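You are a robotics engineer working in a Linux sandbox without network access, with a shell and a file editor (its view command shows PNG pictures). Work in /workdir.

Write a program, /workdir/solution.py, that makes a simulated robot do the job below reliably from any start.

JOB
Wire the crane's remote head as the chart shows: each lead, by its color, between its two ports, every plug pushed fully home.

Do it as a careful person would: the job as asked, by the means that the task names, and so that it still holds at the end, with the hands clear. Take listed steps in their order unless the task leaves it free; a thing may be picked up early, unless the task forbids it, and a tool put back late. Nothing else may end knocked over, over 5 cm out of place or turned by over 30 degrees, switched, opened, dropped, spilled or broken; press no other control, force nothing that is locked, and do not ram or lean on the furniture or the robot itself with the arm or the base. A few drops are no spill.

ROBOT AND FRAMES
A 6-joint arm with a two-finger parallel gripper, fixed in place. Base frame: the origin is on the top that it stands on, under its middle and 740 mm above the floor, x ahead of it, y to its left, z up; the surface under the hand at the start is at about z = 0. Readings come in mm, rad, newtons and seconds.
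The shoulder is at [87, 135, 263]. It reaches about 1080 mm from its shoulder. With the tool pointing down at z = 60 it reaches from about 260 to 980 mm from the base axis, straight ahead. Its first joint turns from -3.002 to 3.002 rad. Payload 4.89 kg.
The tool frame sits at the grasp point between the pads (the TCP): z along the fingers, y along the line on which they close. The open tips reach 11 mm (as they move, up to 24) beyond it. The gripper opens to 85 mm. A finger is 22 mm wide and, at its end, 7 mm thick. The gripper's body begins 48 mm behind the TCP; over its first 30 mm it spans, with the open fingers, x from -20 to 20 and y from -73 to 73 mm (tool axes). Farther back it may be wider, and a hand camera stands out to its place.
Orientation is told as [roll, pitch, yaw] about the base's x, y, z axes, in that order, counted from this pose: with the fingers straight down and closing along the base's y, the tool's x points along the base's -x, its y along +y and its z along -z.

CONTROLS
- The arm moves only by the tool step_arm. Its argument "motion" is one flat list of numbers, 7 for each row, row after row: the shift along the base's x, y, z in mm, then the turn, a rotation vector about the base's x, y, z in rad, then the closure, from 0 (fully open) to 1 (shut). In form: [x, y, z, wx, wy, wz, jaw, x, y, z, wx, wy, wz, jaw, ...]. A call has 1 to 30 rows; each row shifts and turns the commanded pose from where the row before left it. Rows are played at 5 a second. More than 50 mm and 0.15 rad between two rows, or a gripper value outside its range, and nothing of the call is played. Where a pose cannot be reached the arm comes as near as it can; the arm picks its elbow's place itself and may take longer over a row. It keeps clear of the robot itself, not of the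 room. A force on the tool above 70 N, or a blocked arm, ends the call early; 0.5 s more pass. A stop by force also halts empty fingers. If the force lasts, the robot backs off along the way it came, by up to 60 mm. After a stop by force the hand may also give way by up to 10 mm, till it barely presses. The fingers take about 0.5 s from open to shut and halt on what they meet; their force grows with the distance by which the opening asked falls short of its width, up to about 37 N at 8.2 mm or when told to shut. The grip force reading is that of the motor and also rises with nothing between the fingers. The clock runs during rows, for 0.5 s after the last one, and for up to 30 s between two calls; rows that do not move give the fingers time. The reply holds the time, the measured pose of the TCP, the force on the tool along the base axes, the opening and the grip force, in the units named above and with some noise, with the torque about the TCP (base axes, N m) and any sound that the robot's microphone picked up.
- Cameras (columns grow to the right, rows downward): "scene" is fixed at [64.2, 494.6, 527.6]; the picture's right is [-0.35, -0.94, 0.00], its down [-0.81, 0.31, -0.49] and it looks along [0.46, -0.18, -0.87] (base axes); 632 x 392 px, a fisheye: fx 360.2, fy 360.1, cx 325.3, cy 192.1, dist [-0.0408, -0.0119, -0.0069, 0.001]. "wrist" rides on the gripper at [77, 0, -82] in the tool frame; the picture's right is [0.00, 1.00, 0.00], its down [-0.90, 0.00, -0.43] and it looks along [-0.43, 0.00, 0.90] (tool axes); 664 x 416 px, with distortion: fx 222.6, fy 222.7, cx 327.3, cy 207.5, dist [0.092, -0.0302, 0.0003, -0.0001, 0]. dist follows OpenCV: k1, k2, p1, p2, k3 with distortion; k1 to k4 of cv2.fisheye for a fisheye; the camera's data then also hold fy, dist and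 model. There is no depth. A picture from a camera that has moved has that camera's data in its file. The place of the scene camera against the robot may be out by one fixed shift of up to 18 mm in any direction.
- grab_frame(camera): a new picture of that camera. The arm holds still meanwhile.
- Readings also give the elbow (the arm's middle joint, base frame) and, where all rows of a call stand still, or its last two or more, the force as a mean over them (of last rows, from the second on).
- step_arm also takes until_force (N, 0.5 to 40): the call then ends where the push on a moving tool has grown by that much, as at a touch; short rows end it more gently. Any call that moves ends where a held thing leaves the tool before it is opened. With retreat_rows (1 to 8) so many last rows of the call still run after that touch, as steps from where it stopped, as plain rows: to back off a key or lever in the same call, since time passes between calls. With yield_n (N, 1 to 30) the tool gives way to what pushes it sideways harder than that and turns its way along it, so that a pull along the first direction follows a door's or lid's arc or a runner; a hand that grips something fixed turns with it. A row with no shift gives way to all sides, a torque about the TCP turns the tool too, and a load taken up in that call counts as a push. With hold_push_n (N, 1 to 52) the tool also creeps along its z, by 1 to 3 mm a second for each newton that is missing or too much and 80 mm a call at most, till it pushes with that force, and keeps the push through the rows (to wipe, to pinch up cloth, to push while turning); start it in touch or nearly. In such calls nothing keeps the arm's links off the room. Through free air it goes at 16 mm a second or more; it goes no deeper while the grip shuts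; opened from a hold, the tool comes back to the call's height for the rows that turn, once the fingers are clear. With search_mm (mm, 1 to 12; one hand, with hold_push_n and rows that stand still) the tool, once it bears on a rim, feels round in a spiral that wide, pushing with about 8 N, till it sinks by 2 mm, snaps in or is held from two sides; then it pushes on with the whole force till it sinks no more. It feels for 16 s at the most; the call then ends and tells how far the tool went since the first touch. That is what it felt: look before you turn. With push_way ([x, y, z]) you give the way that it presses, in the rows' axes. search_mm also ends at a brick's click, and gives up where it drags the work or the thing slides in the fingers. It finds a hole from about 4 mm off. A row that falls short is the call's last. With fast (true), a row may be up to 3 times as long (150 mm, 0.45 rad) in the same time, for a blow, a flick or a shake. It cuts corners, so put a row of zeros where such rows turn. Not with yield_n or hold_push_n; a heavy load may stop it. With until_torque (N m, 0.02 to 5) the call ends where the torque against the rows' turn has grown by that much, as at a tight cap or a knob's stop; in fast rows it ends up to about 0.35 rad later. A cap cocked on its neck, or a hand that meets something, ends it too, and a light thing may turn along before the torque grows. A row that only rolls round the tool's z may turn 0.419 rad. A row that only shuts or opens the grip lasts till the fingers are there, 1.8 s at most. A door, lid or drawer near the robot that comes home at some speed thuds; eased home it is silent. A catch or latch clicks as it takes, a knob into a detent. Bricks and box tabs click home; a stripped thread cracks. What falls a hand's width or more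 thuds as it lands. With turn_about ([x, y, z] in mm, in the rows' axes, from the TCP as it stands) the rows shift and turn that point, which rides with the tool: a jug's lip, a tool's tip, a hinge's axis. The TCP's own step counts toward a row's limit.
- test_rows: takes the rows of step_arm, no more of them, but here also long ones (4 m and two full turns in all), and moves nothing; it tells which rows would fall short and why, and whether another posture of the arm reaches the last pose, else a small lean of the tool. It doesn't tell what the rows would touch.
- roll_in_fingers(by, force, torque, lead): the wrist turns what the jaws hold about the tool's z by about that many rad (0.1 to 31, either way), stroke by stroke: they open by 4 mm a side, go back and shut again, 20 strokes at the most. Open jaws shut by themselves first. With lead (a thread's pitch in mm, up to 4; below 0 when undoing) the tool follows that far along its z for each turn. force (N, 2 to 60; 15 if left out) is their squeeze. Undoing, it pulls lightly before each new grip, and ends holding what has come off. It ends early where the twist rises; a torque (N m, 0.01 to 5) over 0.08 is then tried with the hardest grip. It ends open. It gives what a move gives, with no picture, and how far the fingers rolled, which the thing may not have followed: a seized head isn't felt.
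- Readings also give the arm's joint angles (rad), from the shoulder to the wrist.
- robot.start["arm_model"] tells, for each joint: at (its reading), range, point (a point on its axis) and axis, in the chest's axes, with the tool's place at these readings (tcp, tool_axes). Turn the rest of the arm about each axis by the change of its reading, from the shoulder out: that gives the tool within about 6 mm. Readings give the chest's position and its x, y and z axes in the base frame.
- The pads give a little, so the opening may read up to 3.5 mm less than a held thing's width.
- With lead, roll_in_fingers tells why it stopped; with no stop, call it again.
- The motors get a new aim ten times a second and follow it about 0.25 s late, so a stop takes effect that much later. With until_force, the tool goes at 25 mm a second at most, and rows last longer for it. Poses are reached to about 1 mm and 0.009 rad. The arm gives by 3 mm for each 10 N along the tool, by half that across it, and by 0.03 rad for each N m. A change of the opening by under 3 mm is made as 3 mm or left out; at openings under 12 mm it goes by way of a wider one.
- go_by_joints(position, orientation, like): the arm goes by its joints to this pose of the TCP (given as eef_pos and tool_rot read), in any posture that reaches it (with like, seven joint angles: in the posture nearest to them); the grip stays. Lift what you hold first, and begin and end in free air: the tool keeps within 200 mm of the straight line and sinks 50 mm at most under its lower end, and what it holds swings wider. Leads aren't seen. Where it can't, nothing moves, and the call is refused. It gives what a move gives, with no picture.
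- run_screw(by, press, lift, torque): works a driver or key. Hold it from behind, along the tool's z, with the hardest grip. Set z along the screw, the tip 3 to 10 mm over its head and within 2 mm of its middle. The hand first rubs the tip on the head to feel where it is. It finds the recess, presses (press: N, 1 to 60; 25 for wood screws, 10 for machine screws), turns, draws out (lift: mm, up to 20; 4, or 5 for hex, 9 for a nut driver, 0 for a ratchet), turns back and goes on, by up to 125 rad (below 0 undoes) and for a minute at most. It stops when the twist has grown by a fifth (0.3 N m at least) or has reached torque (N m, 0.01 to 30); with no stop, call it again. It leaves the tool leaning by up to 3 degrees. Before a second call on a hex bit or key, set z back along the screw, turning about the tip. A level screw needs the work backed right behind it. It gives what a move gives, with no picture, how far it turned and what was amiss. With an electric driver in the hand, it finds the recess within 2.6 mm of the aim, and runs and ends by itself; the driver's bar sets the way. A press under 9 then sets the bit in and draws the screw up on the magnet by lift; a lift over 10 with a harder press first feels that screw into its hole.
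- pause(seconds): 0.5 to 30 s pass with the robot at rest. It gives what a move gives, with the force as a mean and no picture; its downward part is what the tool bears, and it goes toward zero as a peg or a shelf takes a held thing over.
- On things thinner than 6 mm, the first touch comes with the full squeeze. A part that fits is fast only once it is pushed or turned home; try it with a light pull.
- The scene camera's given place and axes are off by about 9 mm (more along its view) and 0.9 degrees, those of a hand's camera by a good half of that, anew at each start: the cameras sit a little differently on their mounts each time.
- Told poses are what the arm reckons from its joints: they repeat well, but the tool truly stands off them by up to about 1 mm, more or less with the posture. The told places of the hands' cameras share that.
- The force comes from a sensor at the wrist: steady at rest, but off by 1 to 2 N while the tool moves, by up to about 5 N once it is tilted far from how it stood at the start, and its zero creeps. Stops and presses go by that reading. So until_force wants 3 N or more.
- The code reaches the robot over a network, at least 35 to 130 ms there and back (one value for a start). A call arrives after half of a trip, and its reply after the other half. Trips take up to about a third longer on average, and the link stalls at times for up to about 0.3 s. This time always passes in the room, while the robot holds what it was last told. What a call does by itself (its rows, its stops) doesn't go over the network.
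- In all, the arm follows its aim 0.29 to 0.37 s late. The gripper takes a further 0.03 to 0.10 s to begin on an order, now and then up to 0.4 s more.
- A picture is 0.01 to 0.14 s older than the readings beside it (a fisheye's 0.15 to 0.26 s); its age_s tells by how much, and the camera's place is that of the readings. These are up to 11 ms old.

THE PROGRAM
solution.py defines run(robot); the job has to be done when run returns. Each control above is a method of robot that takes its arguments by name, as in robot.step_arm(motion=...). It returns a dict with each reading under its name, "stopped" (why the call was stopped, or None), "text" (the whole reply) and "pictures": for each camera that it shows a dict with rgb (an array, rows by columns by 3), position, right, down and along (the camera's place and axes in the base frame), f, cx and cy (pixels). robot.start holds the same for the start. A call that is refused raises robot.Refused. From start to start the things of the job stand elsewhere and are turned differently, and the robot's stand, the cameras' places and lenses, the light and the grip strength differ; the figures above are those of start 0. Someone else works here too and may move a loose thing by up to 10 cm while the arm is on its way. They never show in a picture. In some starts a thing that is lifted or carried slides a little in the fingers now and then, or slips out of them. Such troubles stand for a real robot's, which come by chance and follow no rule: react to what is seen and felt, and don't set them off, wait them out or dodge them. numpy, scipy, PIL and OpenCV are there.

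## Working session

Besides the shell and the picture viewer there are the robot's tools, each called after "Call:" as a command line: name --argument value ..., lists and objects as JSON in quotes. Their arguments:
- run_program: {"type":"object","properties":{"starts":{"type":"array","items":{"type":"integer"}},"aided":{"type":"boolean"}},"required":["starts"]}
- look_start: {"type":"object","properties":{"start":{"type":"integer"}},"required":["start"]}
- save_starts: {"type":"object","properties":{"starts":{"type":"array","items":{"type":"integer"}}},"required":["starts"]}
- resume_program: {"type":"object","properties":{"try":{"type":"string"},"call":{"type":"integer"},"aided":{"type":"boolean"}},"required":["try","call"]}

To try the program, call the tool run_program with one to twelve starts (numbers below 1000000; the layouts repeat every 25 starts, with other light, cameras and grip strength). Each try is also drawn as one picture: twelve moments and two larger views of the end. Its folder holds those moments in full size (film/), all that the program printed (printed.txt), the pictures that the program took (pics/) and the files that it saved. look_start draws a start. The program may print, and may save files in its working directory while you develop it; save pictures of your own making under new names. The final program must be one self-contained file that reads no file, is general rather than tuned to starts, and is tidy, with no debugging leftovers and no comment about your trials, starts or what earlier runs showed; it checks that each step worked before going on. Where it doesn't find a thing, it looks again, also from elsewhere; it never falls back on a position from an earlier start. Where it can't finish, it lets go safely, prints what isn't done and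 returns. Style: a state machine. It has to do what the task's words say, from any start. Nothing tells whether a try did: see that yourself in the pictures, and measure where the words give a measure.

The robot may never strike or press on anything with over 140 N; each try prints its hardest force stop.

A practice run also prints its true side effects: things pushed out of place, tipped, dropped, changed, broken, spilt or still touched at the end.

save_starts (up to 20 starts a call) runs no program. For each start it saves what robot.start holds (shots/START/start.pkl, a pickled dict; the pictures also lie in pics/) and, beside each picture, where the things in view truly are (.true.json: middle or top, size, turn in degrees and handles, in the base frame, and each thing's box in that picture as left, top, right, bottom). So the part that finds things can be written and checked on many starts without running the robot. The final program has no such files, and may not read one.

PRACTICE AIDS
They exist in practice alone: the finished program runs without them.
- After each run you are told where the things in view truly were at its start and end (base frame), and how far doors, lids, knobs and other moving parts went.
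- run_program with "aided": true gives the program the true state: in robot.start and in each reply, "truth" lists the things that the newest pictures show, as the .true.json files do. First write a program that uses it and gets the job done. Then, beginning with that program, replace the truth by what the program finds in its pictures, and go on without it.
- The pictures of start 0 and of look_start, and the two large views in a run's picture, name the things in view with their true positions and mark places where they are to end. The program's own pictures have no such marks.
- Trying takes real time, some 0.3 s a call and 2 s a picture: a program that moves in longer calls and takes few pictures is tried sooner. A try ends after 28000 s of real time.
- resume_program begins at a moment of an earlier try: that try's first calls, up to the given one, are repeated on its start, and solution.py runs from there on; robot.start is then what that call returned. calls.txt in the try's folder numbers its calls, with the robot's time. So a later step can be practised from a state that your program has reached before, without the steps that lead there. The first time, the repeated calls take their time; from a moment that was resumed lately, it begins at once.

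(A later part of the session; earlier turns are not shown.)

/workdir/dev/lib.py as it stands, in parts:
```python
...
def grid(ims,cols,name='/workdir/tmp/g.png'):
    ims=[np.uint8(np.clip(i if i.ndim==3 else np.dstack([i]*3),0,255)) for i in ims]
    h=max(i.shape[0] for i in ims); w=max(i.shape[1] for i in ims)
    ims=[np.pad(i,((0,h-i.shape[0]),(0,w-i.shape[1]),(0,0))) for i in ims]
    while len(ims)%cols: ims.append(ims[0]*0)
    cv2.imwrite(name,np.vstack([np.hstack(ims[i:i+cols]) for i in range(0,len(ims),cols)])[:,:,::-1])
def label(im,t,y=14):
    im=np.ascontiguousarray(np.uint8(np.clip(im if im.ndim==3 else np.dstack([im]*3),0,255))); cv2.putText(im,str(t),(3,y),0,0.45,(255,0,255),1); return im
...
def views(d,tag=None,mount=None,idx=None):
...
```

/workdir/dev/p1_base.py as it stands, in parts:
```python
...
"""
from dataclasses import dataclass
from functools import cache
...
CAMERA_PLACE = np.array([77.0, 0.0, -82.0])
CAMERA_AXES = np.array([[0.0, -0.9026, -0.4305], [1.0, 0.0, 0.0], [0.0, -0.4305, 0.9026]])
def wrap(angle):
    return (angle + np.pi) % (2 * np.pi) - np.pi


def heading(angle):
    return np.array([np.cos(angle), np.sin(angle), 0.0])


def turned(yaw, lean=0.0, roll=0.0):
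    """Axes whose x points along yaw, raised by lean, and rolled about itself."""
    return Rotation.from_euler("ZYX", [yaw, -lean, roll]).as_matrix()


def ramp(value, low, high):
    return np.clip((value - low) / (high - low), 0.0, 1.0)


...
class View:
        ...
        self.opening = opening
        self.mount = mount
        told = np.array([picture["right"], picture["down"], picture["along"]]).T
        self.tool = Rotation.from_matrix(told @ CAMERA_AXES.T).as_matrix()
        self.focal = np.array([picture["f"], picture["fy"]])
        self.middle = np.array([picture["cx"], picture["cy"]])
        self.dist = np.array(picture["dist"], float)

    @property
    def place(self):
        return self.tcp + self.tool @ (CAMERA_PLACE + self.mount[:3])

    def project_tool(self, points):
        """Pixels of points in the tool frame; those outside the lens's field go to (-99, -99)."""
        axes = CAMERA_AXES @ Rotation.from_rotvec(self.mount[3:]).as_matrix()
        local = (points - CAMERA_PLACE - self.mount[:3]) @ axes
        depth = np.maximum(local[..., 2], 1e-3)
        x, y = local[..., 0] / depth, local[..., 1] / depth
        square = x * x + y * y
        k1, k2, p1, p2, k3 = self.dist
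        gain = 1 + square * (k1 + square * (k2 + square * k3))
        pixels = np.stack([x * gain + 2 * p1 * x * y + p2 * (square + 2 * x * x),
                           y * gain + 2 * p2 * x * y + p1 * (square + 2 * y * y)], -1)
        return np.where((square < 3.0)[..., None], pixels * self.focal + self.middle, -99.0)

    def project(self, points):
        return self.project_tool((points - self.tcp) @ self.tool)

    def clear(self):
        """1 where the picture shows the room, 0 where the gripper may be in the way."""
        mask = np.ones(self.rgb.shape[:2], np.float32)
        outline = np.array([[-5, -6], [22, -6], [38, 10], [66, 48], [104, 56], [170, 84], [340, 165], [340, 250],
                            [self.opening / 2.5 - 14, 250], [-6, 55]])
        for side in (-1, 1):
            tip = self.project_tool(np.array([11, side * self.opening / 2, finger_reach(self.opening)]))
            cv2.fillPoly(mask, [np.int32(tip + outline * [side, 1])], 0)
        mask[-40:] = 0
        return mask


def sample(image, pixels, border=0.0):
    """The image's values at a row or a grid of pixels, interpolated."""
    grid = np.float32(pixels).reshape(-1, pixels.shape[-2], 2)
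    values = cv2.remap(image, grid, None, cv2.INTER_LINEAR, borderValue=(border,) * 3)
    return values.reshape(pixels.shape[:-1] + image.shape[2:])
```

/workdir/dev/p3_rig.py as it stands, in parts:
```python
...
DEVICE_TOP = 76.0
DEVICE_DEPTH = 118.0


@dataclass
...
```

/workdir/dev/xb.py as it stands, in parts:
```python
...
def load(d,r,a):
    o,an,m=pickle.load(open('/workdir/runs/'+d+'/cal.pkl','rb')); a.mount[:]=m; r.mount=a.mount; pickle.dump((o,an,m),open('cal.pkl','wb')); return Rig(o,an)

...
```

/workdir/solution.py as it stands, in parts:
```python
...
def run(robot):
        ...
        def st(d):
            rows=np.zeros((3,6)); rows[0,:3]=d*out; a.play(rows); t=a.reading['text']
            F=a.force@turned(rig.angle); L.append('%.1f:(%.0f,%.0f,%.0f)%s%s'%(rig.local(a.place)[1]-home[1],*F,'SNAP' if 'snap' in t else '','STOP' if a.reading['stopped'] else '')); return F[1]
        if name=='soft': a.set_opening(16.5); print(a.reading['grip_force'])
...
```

View /workdir/tmp/g.png

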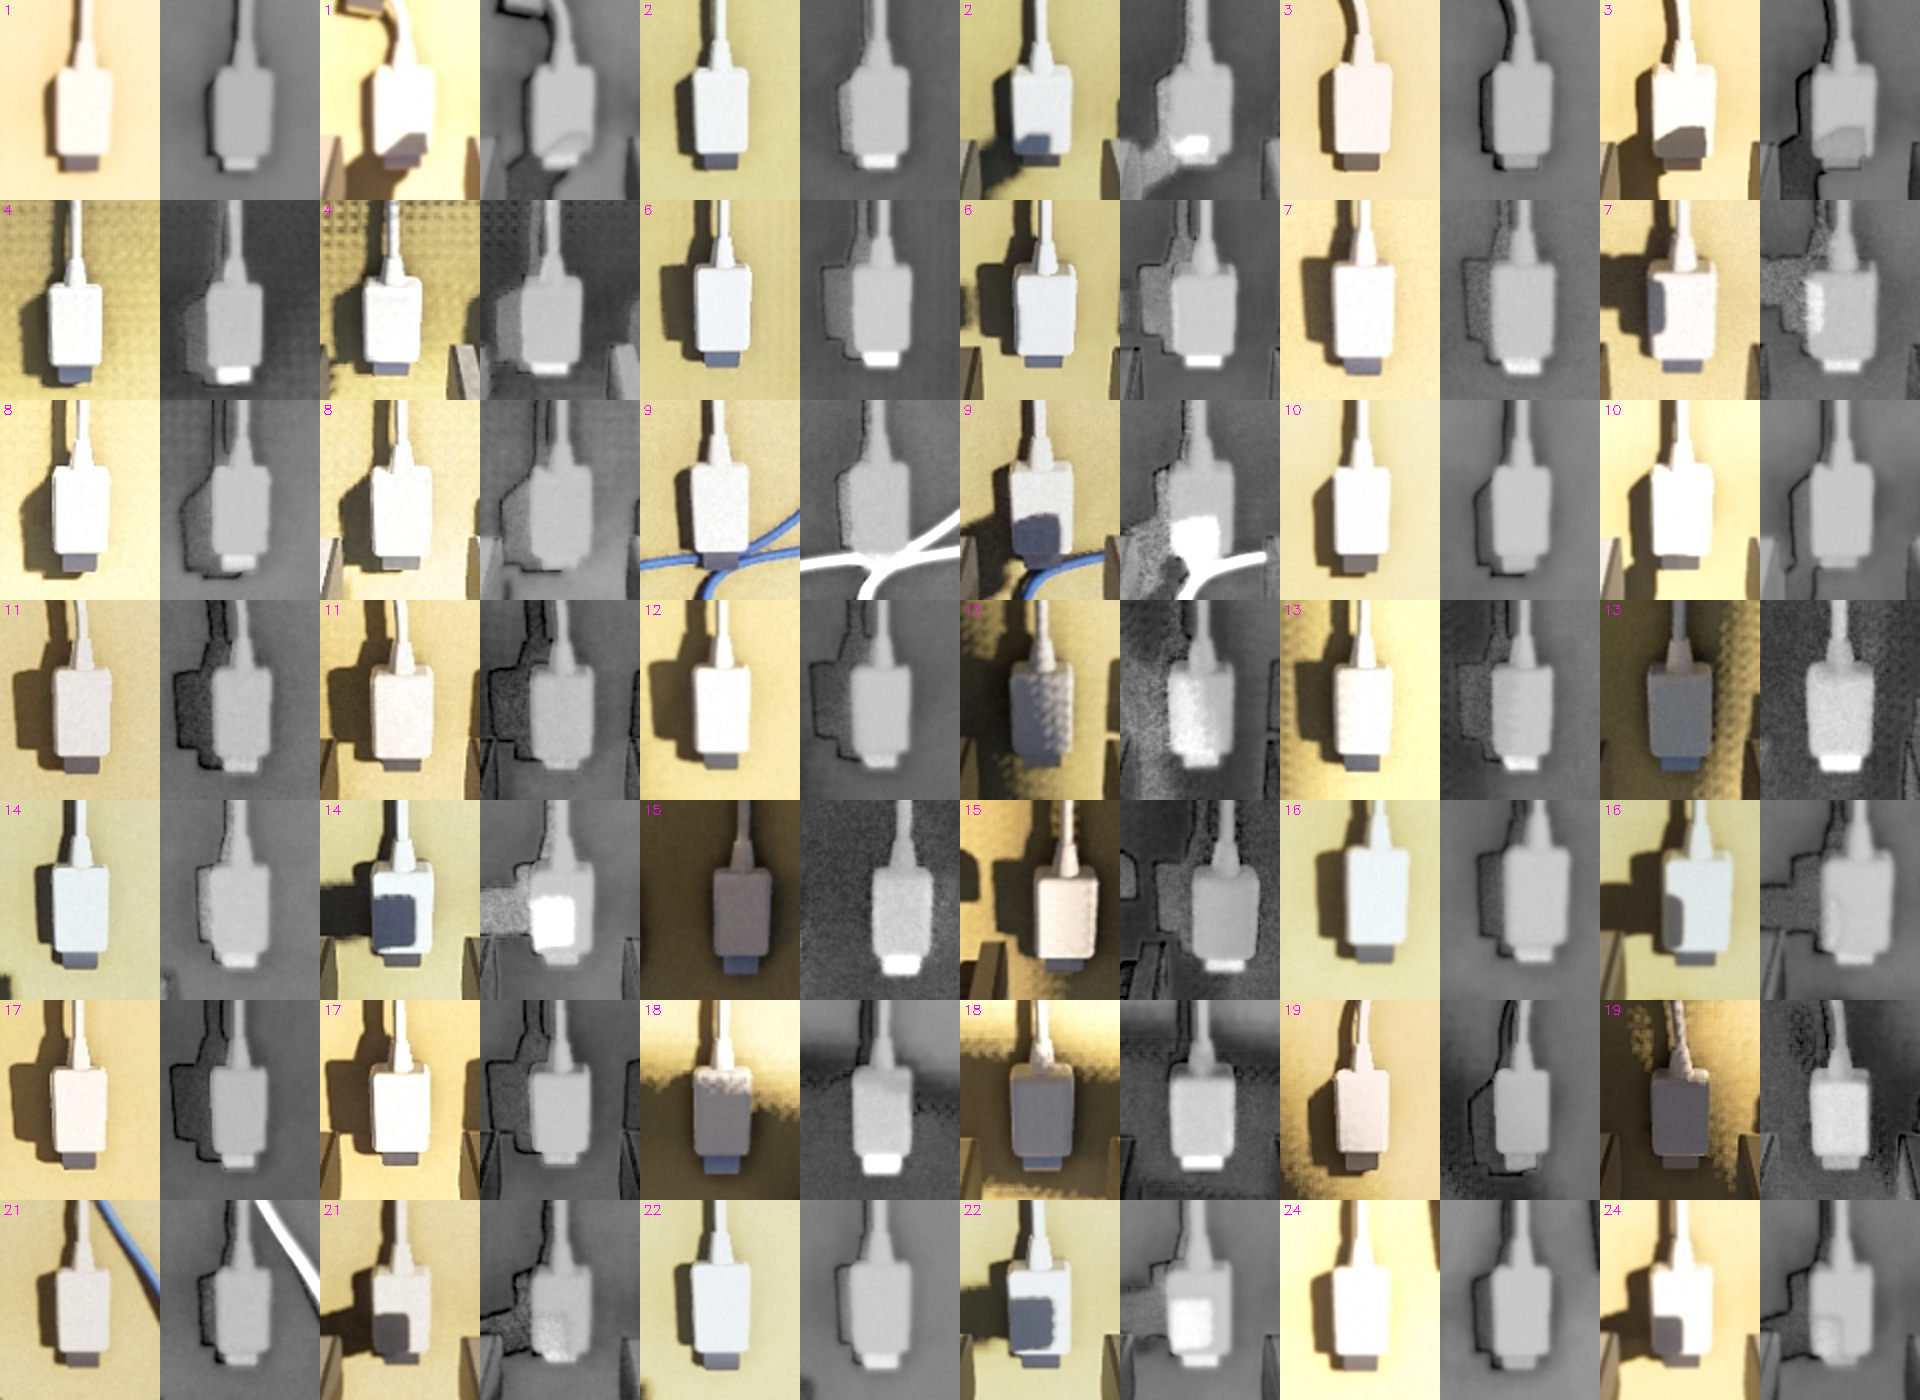

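```bash
cd /workdir; cat > dev/p5_plugs.py <<'E'


# ---------------------------------------------------------------- plugs and leads in pictures

COLOURS = ("red", "green", "blue", "white")


def table_mask(view, rig):
    """1 where the view shows the table in front of the devices, or what lies on it."""
    mask = np.zeros(view.rgb.shape[:2], np.float32)
    rows, columns = np.mgrid[:mask.shape[0]:4, :mask.shape[1]:4]
    rays = view.rays(np.stack([columns, rows], -1) + 1.5) @ turned(rig.angle)
    eye = rig.local(view.place)
    u, v, _ = np.moveaxis(eye + rays * (eye[2] / np.maximum(-rays[..., 2:], 1e-3)), -1, 0)
    ahead = (v > 4) & (v < 520) & (u > -600) & (u < 380)
    if eye[1] < 0:
        ahead &= v > 4 - eye[1] * DEVICE_TOP / max(eye[2] - DEVICE_TOP, 1.0)
    return cv2.resize(np.float32(ahead), mask.shape[::-1]) * view.clear()


def colour_maps(view, table):
    """For each colour, how surely each pixel has it; metal counts as white."""
    red, green, blue = cv2.split(cv2.GaussianBlur(np.float32(view.rgb), (0, 0), 0.6))
    maps = {"red": ramp((red - green) / (red + green + 40), 0.09, 0.17) * ramp((green - blue) / (red - green + 1e-3), 0.9, 0.5),
            "green": ramp((green - np.maximum(red, blue)) / (red + green + 40), 0.03, 0.11),
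            "blue": ramp((blue - red) / (blue + red + 60), 0.10, 0.18)}
    vivid = np.maximum.reduce(list(maps.values()))
    pale = (blue + 4) / (green + 4)
    bare = (table > 0.9) & (cv2.dilate(vivid, np.ones((5, 5))) < 0.3) & (pale < 1.0)
    levels = np.geomspace(12, 256, 9)
    bands = [pale[bare & (green >= low) & (green < high)] for low, high in zip(levels, levels[1:])]
    known = [(level, np.median(band)) for level, band in zip(1.2 * levels, bands) if len(band) > 200]
    pale -= np.interp(green, *zip(*known or [(0, 0.75)]))
    coarse = np.uint8(np.clip(128 + 250 * pale * bare, 0, 255))[::4, ::4]
    pale -= cv2.resize(np.float32(cv2.medianBlur(coarse, 25)) - 128, pale.shape[::-1]) / 250
    maps["white"] = np.float32(ramp(pale, 0.05, 0.17) * (1 - vivid))
    return maps
E
python - <<'E'
s=open('/workdir/dev/p1_base.py').read()
s=s.replace('''    def clear(self):''','''    def rays(self, pixels):
        """Directions in the base frame of a grid of pixels."""
        lens = np.array([[self.focal[0], 0, self.middle[0]], [0, self.focal[1], self.middle[1]], [0, 0, 1]])
        flat = cv2.undistortPoints(np.float64(pixels).reshape(-1, 1, 2), lens, self.dist).reshape(pixels.shape)
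        return np.concatenate([flat, np.ones_like(flat[..., :1])], -1) @ (self.tool @ self.camera_axes).T

    def clear(self):''')
s=s.replace('''        axes = CAMERA_AXES @ Rotation.from_rotvec(self.mount[3:]).as_matrix()
        local = (points - CAMERA_PLACE - self.mount[:3]) @ axes
''','''        local = (points - CAMERA_PLACE - self.mount[:3]) @ self.camera_axes
''')
s=s.replace('''    def project_tool(self''','''    @property
    def camera_axes(self):
        return CAMERA_AXES @ cv2.Rodrigues(self.mount[3:])[0]

    def project_tool(self''')
open('/workdir/dev/p1_base.py','w').write(s)
E
cat >> dev/lib.py <<'E'
def showmaps(maps,table=None):
    im=np.zeros(maps['red'].shape+(3,))
    for c,k in (('red',(255,0,0)),('green',(0,220,0)),('blue',(40,70,255)),('white',(255,255,255))): im+=maps[c][...,None]*k
    if table is not None: im=im*(0.35+0.65*table[...,None])+(1-table[...,None])*[40,0,40]
    return im
def dataset():
    C=pickle.load(open('/workdir/tmp/cal.pkl','rb'))
    return [(d,Rig(o,a),m) for d,(o,a,m) in C.items() if not d.endswith('23')]
E
cat > tmp/b3.py <<'E'
from dev.lib import *
ims=[]
sel=eval(sys.argv[1])
for d,rig,m in dataset():
    n=int(d.split('start')[-1])
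    if n not in sel: continue
    V=views(d,mount=m)
    for w in (V[4],V[7],V[22]):
        t=table_mask(w,rig); M=colour_maps(w,t)
        ims+=[label(cv2.resize(x,None,fx=.5,fy=.5,interpolation=cv2.INTER_AREA),n) for x in (w.rgb,showmaps(M,t))]
grid(ims,6)
E
python tmp/b3.py "(1,2,4,10,13,14,15,18,19)"
```

```text
(no output)
```

View /workdir/tmp/g.png

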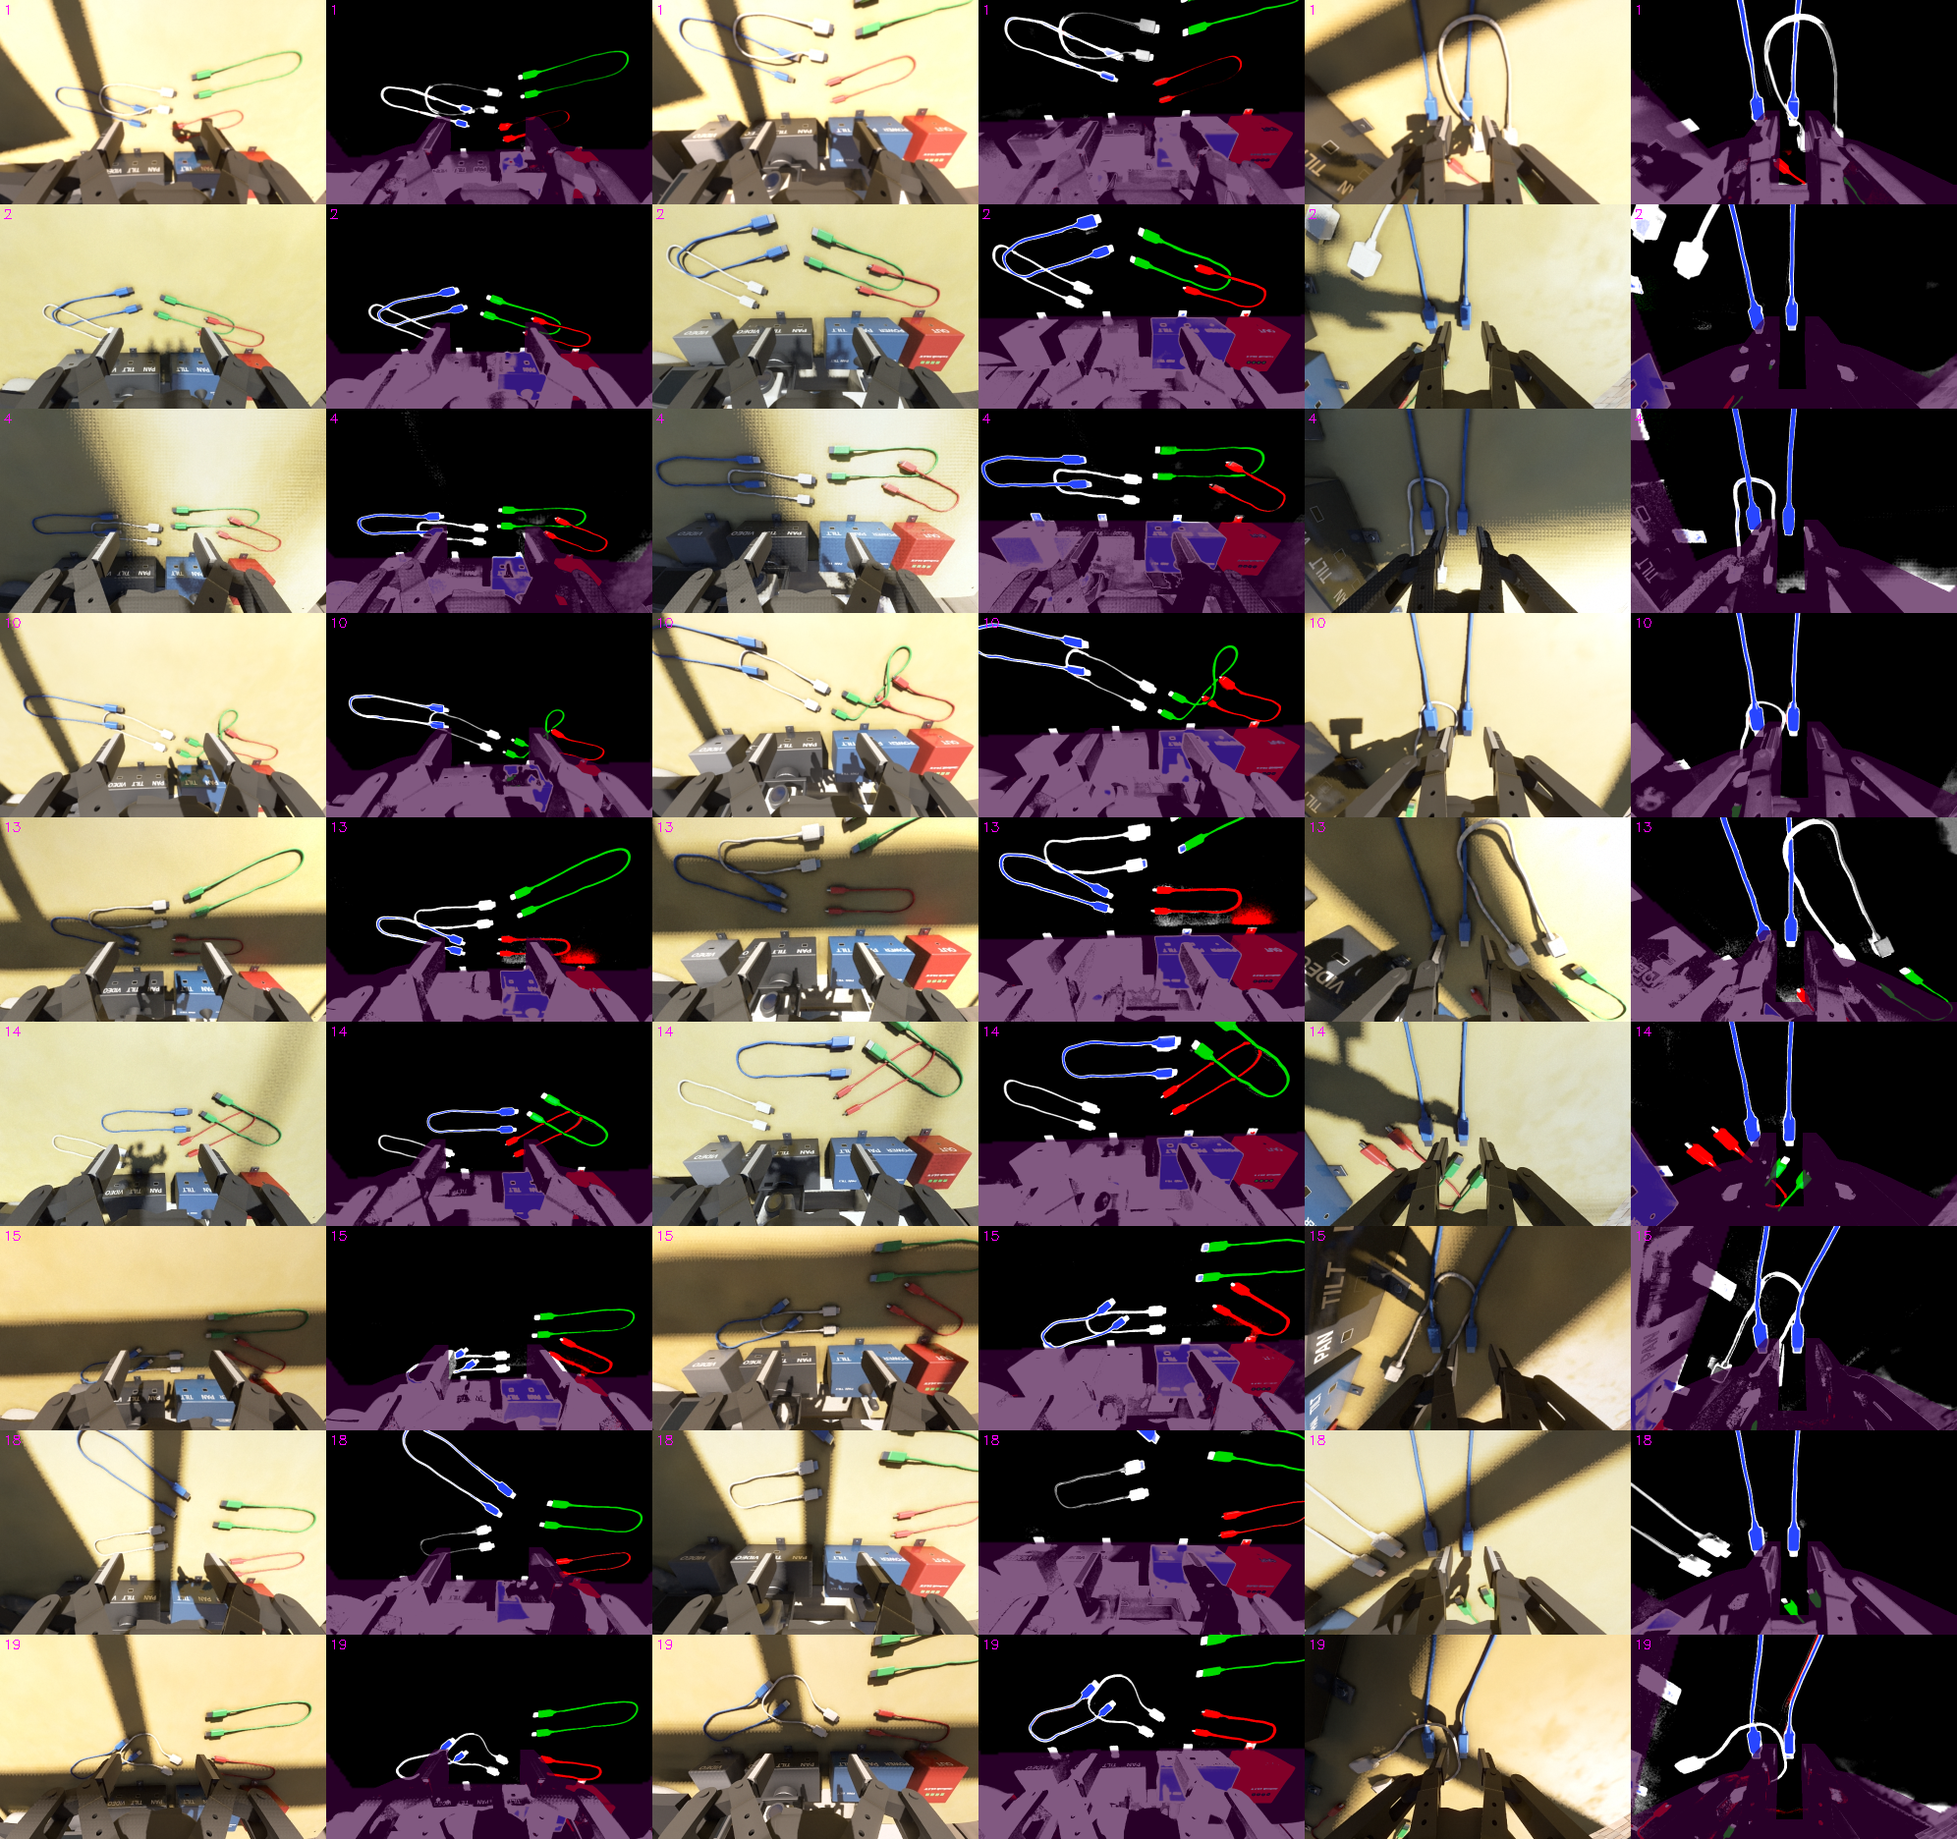

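```bash
cd /workdir; cat > dev/p5_plugs.py <<'E'


# ---------------------------------------------------------------- plugs and leads in pictures

COLOURS = ("red", "green", "blue", "white")
BODY_LENGTH = 32.0
BODIES = {"red": (13.0, 13.0), "green": (15.0, 14.0), "blue": (15.0, 14.0), "white": (21.0, 13.0)}
NOSES = {"red": (10.0, 5.5, 5.5), "green": (13.0, 11.7, 8.0), "blue": (13.0, 11.7, 8.0), "white": (9.0, 14.0, 4.5)}


@dataclass(frozen=True, eq=False)
class Plug:
    """A plug by the middle of its body; the x of its axes points along the nose."""
    colour: str
    centre: np.ndarray
    yaw: float
    pitch: float = 0.0
    on_side: bool = False
    match: float = 0.0

    @property
    def axes(self):
        return turned(self.yaw, self.pitch)

    @property
    def section(self):
        """Width and height as it lies."""
        return BODIES[self.colour][::-1 if self.on_side else 1]

    def outlines(self):
        """Corner points of the body, the sleeve, the start of the cable and the nose."""
        rear = -BODY_LENGTH / 2
        nose, *nose_section = NOSES[self.colour]
        nose_section = nose_section[::-1 if self.on_side else 1]
        parts = [prism(rear, -rear, *np.subtract(self.section, 0.8)), cone(rear, 4.2, rear - 11, 2.8),
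                 cone(rear - 11, 2.3, rear - 22, 2.3), prism(-rear, nose - rear, *nose_section)]
        axes = self.axes
        return [self.centre + part @ axes.T for part in parts]


@cache
def prism(back, front, width, height):
    return np.array([[x, y * width / 2, z * height / 2] for x in (back, front) for y in (-1, 1) for z in (-1, 1)])


@cache
def cone(back, back_radius, front, front_radius):
    return np.array([[x, radius * np.cos(turn), radius * np.sin(turn)] for turn in np.arange(6) * np.pi / 3
                     for x, radius in ((back, back_radius), (front, front_radius))])


def depth_inside(corners, pixels):
    """How far each pixel lies inside the hull of the corners; below 0 outside."""
    hull = corners[cv2.convexHull(np.float32(corners), returnPoints=False).ravel()]
    edges = np.roll(hull, -1, 0) - hull
    normals = edges[:, ::-1] * [-1, 1] / (np.hypot(*edges.T)[:, None] + 1e-9)
    return (normals @ pixels.T - (normals * hull).sum(1)[:, None]).min(0)


class Survey:
    """A view sorted by colour: maps[colour] is how surely a pixel has it; metal counts as white."""

    def __init__(self, view, rig):
        self.view = view
        self.table = self.table_mask(rig)
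        red, green, blue = cv2.split(cv2.GaussianBlur(np.float32(view.rgb), (0, 0), 0.6))
        least_blue = np.interp(green, [115, 150], [0.10, 0.03])
        self.maps = {
            "red": ramp((red - green) / (red + green + 40), 0.08, 0.16)
            * ramp((green - blue) / np.maximum(red - green, 1), 0.9, 0.5),
            "green": ramp((green - np.maximum(red, blue)) / (red + green + 40), 0.03, 0.11),
            "blue": np.float32(ramp((blue - red) / (blue + red + 60) - least_blue, 0.0, 0.07))}
        vivid = np.maximum.reduce(list(self.maps.values()))
        pale = self.paleness(green, blue, vivid)
        fringe = cv2.dilate(self.maps["blue"], np.ones((3, 3)))
        self.maps["white"] = ramp(pale, 0.05, 0.17) * (1 - np.maximum(vivid, fringe))
        self.maps["blue"] = np.maximum(self.maps["blue"], fringe * ramp(pale, 0.1, 0.4))

    def table_mask(self, rig):
        """1 where the view shows the table in front of the devices, or what lies on it."""
        height, width = self.view.rgb.shape[:2]
        rays = self.view.rays(np.stack(np.mgrid[:height:4, :width:4][::-1], -1) + 1.5) @ turned(rig.angle)
        eye = rig.local(self.view.place)
        u, v, _ = np.moveaxis(eye + rays * (eye[2] / np.maximum(-rays[..., 2:], 1e-3)), -1, 0)
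        nearest = 3 + max(0.0, -eye[1]) * DEVICE_TOP / max(eye[2] - DEVICE_TOP, 1.0)
        ahead = (v > nearest) & (v < 520) & (u > -600) & (u < 380)
        return cv2.resize(np.float32(ahead), (width, height)) * self.view.clear()

    def paleness(self, green, blue, vivid):
        """How much less yellow a pixel is than the table, be that in the sun or in the shade."""
        pale = (blue + 4) / (green + 4)
        bare = (self.table > 0.9) & (cv2.dilate(vivid, np.ones((5, 5))) < 0.3) & (pale < 1.0)
        levels = np.geomspace(12, 256, 9)
        bands = [pale[bare & (green >= low) & (green < high)] for low, high in zip(levels, levels[1:])]
        known = [(level, np.median(band)) for level, band in zip(1.2 * levels, bands) if len(band) > 200]
        pale -= np.interp(green, *zip(*known or [(0, 0.75)]))
        coarse = np.uint8(np.clip(128 + 250 * pale * bare, 0, 255))[::4, ::4]
        return pale - cv2.resize(np.float32(cv2.medianBlur(coarse, 25)) - 128, pale.shape[::-1]) / 250

    def scale(self, point):
        """Pixels for each mm at a point."""
        return self.view.focal[0] / np.linalg.norm(point - self.view.place)

    def shows(self, plug):
        """The share of a plug's corners that nothing of the robot or the devices hides."""
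        return sample(self.table, self.view.project(np.concatenate(plug.outlines()[::3]))).mean()

    def blobs(self, colour, rig):
        """Places where the colour is too thick for a cable."""
        cell = 1.5
        u, v, _ = rig.local(self.view.place)
        grid = rig.point(*np.meshgrid(u + np.arange(-330, 330, cell), np.arange(max(v - 260, 0), v + 260, cell)), 8)
        flat = sample(self.maps[colour] * self.table, self.view.project(grid))
        disc = np.float32(cv2.getStructuringElement(cv2.MORPH_ELLIPSE, (9, 9)))
        thick = cv2.filter2D(flat, -1, disc / disc.sum())
        thick = np.uint8(thick > np.maximum(0.5, 0.75 * cv2.dilate(flat, disc)))
        count, _, stats, middles = cv2.connectedComponentsWithStats(thick)
        return [grid[round(middles[i, 1]), round(middles[i, 0])] for i in range(1, count) if 12 < stats[i, 4] < 900]


class Patch:
    """The pixels of a survey round a plug, to hold that plug's silhouette against."""

    def __init__(self, survey, plug, margin, any_yaw=False):
        self.view = survey.view
        scale = survey.scale(plug.centre)
        stride = max(1, round(scale * (1.5 if any_yaw else 0.8)))
        corners = np.concatenate(plug.outlines()[:2] + plug.outlines()[3:])
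        if any_yaw:
            corners = plug.centre + np.array([30 * heading(turn) for turn in np.arange(8) * np.pi / 4])
        corners = self.view.project(corners)
        low = np.clip(corners.min(0) - margin * scale, 0, None).astype(int)
        high = np.minimum(corners.max(0) + margin * scale + 1, survey.table.shape[::-1]).astype(int)
        pixels = np.mgrid[low[0]:max(high[0], low[0]):stride, low[1]:max(high[1], low[1]):stride].reshape(2, -1).T
        self.pixels = pixels[depth_inside(corners, pixels) > -margin * scale]
        at = self.pixels[:, 1], self.pixels[:, 0]
        self.own = survey.maps[plug.colour][at]
        self.solid = np.minimum(1, sum(survey.maps[colour][at] for colour in {plug.colour, "white"}))
        others = sum(survey.maps[colour][at] for colour in COLOURS if colour not in (plug.colour, "white"))
        self.weight = survey.table[at] * np.clip(1 - others, 0.25, 1) * stride / scale

    def compare(self, plug):
        """What is expected and what is seen, of the plug's own colour and of it together with metal."""
        *coloured, nose = [ramp(depth_inside(self.view.project(part), self.pixels), -1.3, 1.3)
                           for part in plug.outlines()]
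        coloured = np.maximum.reduce(coloured)
        expected = np.r_[np.maximum(coloured, nose * self.own * (plug.colour in ("white", "blue"))), np.maximum(coloured, nose)]
        weight = np.tile(self.weight, 2)
        return expected * weight, np.r_[self.own, self.solid] * weight


def overlap(patches, plug):
    expected, seen = np.concatenate([patch.compare(plug) for patch in patches], 1)
    return np.minimum(expected, seen).sum() / (np.maximum(expected, seen).sum() + 1e-6)


def refine(plug, surveys, free):
    """Fits a plug's silhouette to the surveys; free says how far (x, y, z, yaw, pitch) may stray."""
    free = np.array(free, float)
    for margin in (6.0, 3.5):
        patches, first = [Patch(survey, plug, margin) for survey in surveys], plug

        def moved(values):
            shift = values * free
            return replace(first, centre=first.centre + shift[:3], yaw=first.yaw + shift[3], pitch=first.pitch + shift[4])

        def residuals(values):
            trial = moved(values)
            resting = [(trial.centre[2] - level) / max(free[2], 1e-3), trial.pitch / max(free[4], 1e-3)] if free[2] else [0, 0]
            return np.concatenate([np.subtract(*patch.compare(trial)) for patch in patches] + [values * 0.1, resting])

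        level = plug.section[1] / 2
        values = np.zeros(5)
        for _ in range(5):
            misses = residuals(values)
            slopes = np.array([(residuals(values + 0.03 * step) - misses) / 0.03 if free @ step else 0 * misses
                               for step in np.eye(5)])
            change = -np.linalg.solve(slopes @ slopes.T + 0.5 * np.eye(5), slopes @ misses)
            values += 1.3 * change
            if np.abs(change).max() < 0.02:
                break
        plug = moved(values)
    return replace(plug, match=overlap([Patch(survey, plug, 3.5) for survey in surveys], plug))


def best_surveys(plug, surveys, count):
    """The surveys that show a plug best."""
    rated = [(survey.scale(plug.centre) * survey.shows(plug) ** 3, survey) for survey in surveys]
    rated.sort(key=lambda pair: -pair[0])
    return [survey for rating, survey in rated[:count] if rating > max(0.3, 0.6 * rated[0][0])]


def plug_at(colour, point, surveys):
    """The plug that best explains a blob of its colour, or None."""
    guess = Plug(colour, np.r_[point[:2], BODIES[colour][1] / 2], 0.0)
    surveys = best_surveys(guess, surveys, 2)
    if not surveys:
        return None
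    patches = [Patch(surveys[0], guess, 2.0, any_yaw=True)]
    yaw = max(np.arange(12) * np.pi / 12, key=lambda yaw: sum(overlap(patches, replace(guess, yaw=yaw + half)) for half in (0, np.pi)))
    trials = [replace(guess, yaw=yaw + half, on_side=on_side, centre=np.r_[point[:2], BODIES[colour][1 - on_side] / 2])
              for half in (0, np.pi) for on_side in {False, colour == "white"}]
    return max((refine(trial, surveys, (4, 4, 0, 0.15, 0)) for trial in trials), key=lambda plug: plug.match)


def find_plugs(colour, surveys, rig):
    """All that may be a plug of this colour lying on the table, the surest first."""
    points, plugs = [], []
    for survey in surveys:
        for point in survey.blobs(colour, rig):
            if all(np.linalg.norm(point - other) > 9 for other in points):
                points.append(point)
    found = [plug for point in points if (plug := plug_at(colour, point, surveys))]
    for plug in sorted(found, key=lambda plug: -plug.match):
        if all(np.linalg.norm(plug.centre - other.centre) > 12 for other in plugs):
            plugs.append(plug)
    return plugs
E
sed -i 's/^from dataclasses import dataclass$/from dataclasses import dataclass, replace/' dev/p1_base.py
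cat >> dev/lib.py <<'E'
def trueplugs(truth,colour=None):
    out=[]
    for t in truth or []:
        if t['name'].endswith('plug') and (colour is None or t['name'].startswith(colour)):
            c=t['name'].split()[0]; y=np.radians(t['yaw']+90); p=np.radians(t['tilt']-90)
            out.append(Plug(c,np.array(t['centre'])-turned(y,p)[:,0]*NOSES[c][0]/2,y,p))
    return out
def drawplug(im,view,p,col=(255,0,255),k=1,off=(0,0)):
    for part in p.outlines():
        cv2.polylines(im,[np.int32(cv2.convexHull(np.float32((view.project(part)-off+.5)*k-.5))*16)],True,col,1,cv2.LINE_AA,4)
E
cat > tmp/b4.py <<'E'
from dev.lib import *
import time
E=[]
for d,rig,m in dataset():
    V=views(d,'survey',mount=m); t0=time.time(); S=[Survey(v,rig) for v in V]; t1=time.time(); s=''
    T=[]
    for v in V:
        for p in trueplugs(v.truth):
            if all(np.linalg.norm(p.centre-q.centre)>8 for q in T): T.append(p)
    for c in COLOURS:
        P=find_plugs(c,S,rig); s+=' '+c[0]+':'
        used=[]
        for p in P:
            q=min([q for q in T if q.colour==c],key=lambda q:np.linalg.norm(q.centre-p.centre)); e=(p.centre-q.centre)@q.axes; dy=np.degrees(wrap(p.yaw-q.yaw))
            if np.linalg.norm(e[:2])<8: 
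                used.append(q); s+=' %.2f'%p.match+('S' if p.on_side else '')+('(%.0f,%.0f,%.0f)'%(e[0],e[1],dy) if np.abs(e[:2]).max()>2.5 or abs(dy)>5 else ''); E.append([COLOURS.index(c),*e,dy])
            elif p.match>.55: s+=' F%.2f'%p.match
        if len(used)<2: s+=' MISS'
    print(d[-2:],s,'%.1f %.1f'%(t1-t0,time.time()-t1))
E=np.array(E)
for i in range(4): print(COLOURS[i],np.round(np.median(E[E[:,0]==i,1:],0),2),np.round(np.percentile(np.abs(E[E[:,0]==i,1:]),80,axis=0),2))
E
python tmp/b4.py
```

```text
Traceback (most recent call last):
  File "/workdir/tmp/b4.py", line 11, in <module>
    P=find_plugs(c,S,rig); s+=' '+c[0]+':'
  File "/workdir/dev/p5_plugs.py", line 210, in find_plugs
    for point in survey.blobs(colour, rig):
                 ~~~~~~~~~~~~^^^^^^^^^^^^^
  File "/workdir/dev/p5_plugs.py", line 116, in blobs
    thick = np.uint8(thick > np.maximum(0.5, 0.75 * cv2.dilate(flat, disc)))
                                                    ~~~~~~~~~~^^^^^^^^^^^^
cv2.error: OpenCV(4.12.0) /io/opencv/modules/imgproc/src/morph.simd.hpp:649: error: (-215:Assertion failed) _kernel.type() == CV_8U in function 'MorphFilter'
```

```bash
cd /workdir; sed -i 's/disc = np.float32(cv2.getStructuringElement(cv2.MORPH_ELLIPSE, (9, 9)))/disc = cv2.getStructuringElement(cv2.MORPH_ELLIPSE, (9, 9))/' dev/p5_plugs.py; python tmp/b4.py
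```

```text
t1  r: 0.79(-2,3,0) 0.77 F0.75 g: 0.77 0.68 b: 0.82 0.69 w: F0.84 F0.82 0.81 0.71 0.1 2.5
t2  r: 0.83 0.80 g: 0.81 0.75 b: 0.88 0.87(-3,-0,0) F0.56 F0.55 w: 0.90 0.89 F0.80 F0.75 F0.63 F0.56 0.1 2.4
t3  r: 0.82 0.79 F0.69 g: 0.81 0.78(-3,0,-0) b: 0.87 0.84 w: 0.88 0.83 F0.80 F0.78 F0.72 0.1 2.6
t4  r: F0.73 0.73(-1,7,-1) F0.71 MISS g: 0.79(2,7,-0) 0.68(3,7,1) b: 0.85(-5,-5,-0) 0.81(-4,-6,0) F0.60 w: F0.85 0.79(-3,-5,1) MISS 0.1 2.3
t6  r: 0.79 0.79 g: 0.76 0.72 b: 0.89 0.83 w: 0.90 0.88 F0.77 F0.75 F0.70 0.1 2.1
t7  r: 0.80 0.75 F0.73 g: 0.85 0.80 b: 0.87 0.84 w: 0.86 0.86 F0.83 F0.79 F0.68 0.1 2.6
t8  r: 0.81(-1,3,0) 0.77 g: 0.80 0.80 b: 0.84 0.81 F0.72 w: 0.85 F0.77 F0.64 0.61 0.1 1.8
t9  r: 0.83 0.80 g: 0.87 0.79 b: 0.88(-3,0,-1) 0.85 w: 0.91 0.89 F0.84 F0.83 F0.77 0.1 2.9
10  r: 0.78 0.72 F0.69 g: 0.83 0.81 b: 0.86 0.85(-3,-1,-1) w: 0.89 0.88 F0.84 F0.78 F0.74 0.1 2.0
11  r: 0.87 0.81 g: 0.89 0.89 b: 0.84 0.84 w: 0.91 0.88 F0.78 F0.76 F0.74 0.1 2.3
12  r: 0.79 0.76 g: 0.85 0.84 b: 0.87(-3,-1,-1) 0.84(-3,-2,-2) w: 0.91 0.88 F0.85 F0.78 F0.73 F0.56 0.1 2.0
13  r: 0.86 0.84 F0.69 F0.58 F0.57 g: 0.87 0.86 b: 0.80 0.80 F0.58 w: 0.87 0.85 0.1 2.8
14  r: 0.83 0.82 g: 0.79 0.73 b: 0.86(-3,-0,-0) 0.84(-3,-0,0) F0.63 F0.60 w: 0.90 0.90 F0.75 F0.70 0.1 1.9
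15  r: F0.75 F0.66 F0.65 F0.62 F0.59 MISS g: F0.85 F0.84 MISS b: 0.81(4,-5,-1) 0.78(4,-5,-1) F0.66 F0.64 w: 0.87(7,-2,-0) 0.86(7,-2,-0) F0.83 F0.81 F0.72 0.1 4.8
16  r: F0.80 0.74(-5,-3,0) MISS g: 0.80(-3,-4,0) 0.79(-2,-6,0) b: 0.80(0,8,-0) 0.80(2,6,-0) w: F0.83 0.82(6,4,1) F0.81 MISS 0.1 2.5
17  r: 0.82 0.72 g: 0.87 0.86 b: 0.87(-3,-0,1) 0.85(-3,-1,-0) w: 0.90 0.89 F0.82 F0.76 F0.73 0.1 2.0
18  r: 0.82 0.76 F0.70 g: 0.87(-3,1,1) 0.83 b: 0.84 0.84 w: 0.86 0.86 F0.79 F0.78 F0.77 0.1 2.4
19  r: 0.81 0.78 g: 0.85 0.83 b: 0.84 0.83 w: 0.90 0.89 F0.81 F0.76 F0.61 0.1 2.8
21  r: 0.84 0.81 F0.57 g: 0.87 0.87 b: 0.87 0.86 w: 0.90 0.89 F0.75 F0.68 F0.65 0.1 1.9
22  r: 0.82 0.81 g: 0.83 0.79 b: 0.82 0.81 w: 0.87 0.86 F0.86 F0.82 F0.73 0.1 2.2
24  r: 0.79 0.77 F0.72 g: 0.86 0.84 b: 0.84(-3,-1,-0) 0.83 w: 0.87 0.86 F0.80 F0.76 F0.69 0.1 1.8
red [-0.91  0.95 -0.5   0.13] [1.79 1.75 0.5  1.19]
green [-1.12  0.67  0.    0.51] [1.79 1.21 0.   0.82]
blue [-2.09 -0.62  0.   -0.38] [2.78 1.6  0.   1.1 ]
white [-0.67 -0.4  -0.5  -0.22] [1.71 1.19 0.5  0.98]
```

```bash
cd /workdir; python - <<'E'
s=open('dev/p5_plugs.py').read()
s=s.replace('''        ahead = (v > nearest) & (v < 520) & (u > -600) & (u < 380)
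''','''        on_tab = (v < 27) & (np.abs(u[..., None] - SCREW_TABS).min(-1) < 14)
        ahead = (v > nearest) & (v < 520) & (u > -600) & (u < 380) & ~on_tab
''')
open('dev/p5_plugs.py','w').write(s)
s=open('dev/p3_rig.py').read()
s=s.replace("DEVICE_DEPTH = 118.0\n","DEVICE_DEPTH = 118.0\nSCREW_TABS = np.array([165.0, 0.0, -215.0, -390.0])\n")
open('dev/p3_rig.py','w').write(s)
E
cat > tmp/b5.py <<'E'
from dev.lib import *
ims=[]
def crop(v,p,S,txt,k=3,r=32):
    x,y=np.int32(v.project(p.centre)); pad=lambda im:np.pad(im,((r,r),(r,r),(0,0)))[y:y+2*r,x:x+2*r]
    out=[]
    for im in (v.rgb,np.uint8(np.clip(showmaps(S.maps,S.table),0,255))):
        c=cv2.resize(pad(im),None,fx=k,fy=k,interpolation=cv2.INTER_CUBIC); out.append(c)
    drawplug(out[1],v,p,k=k,off=(x-r,y-r)); return [label(out[0],txt),out[1]]
for d,rig,m in dataset():
    V=views(d,'survey',mount=m); S=[Survey(v,rig) for v in V]
    T=[p for v in V for p in trueplugs(v.truth)]
    for c in COLOURS:
        for p in find_plugs(c,S,rig):
            e=min(np.linalg.norm(q.centre-p.centre) for q in T if q.colour==c)
            if (e>14 and p.match>.6) or (e<14 and p.match<.72):
                s=best_surveys(p,S,1)[0]; ims+=crop(s.view,p,s,'%s %s %s %.2f'%(d[-2:],c[0],'F' if e>14 else 'T',p.match))
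print(len(ims)//2); grid(ims[:80],10)
E
python tmp/b5.py
```

```text
10
```

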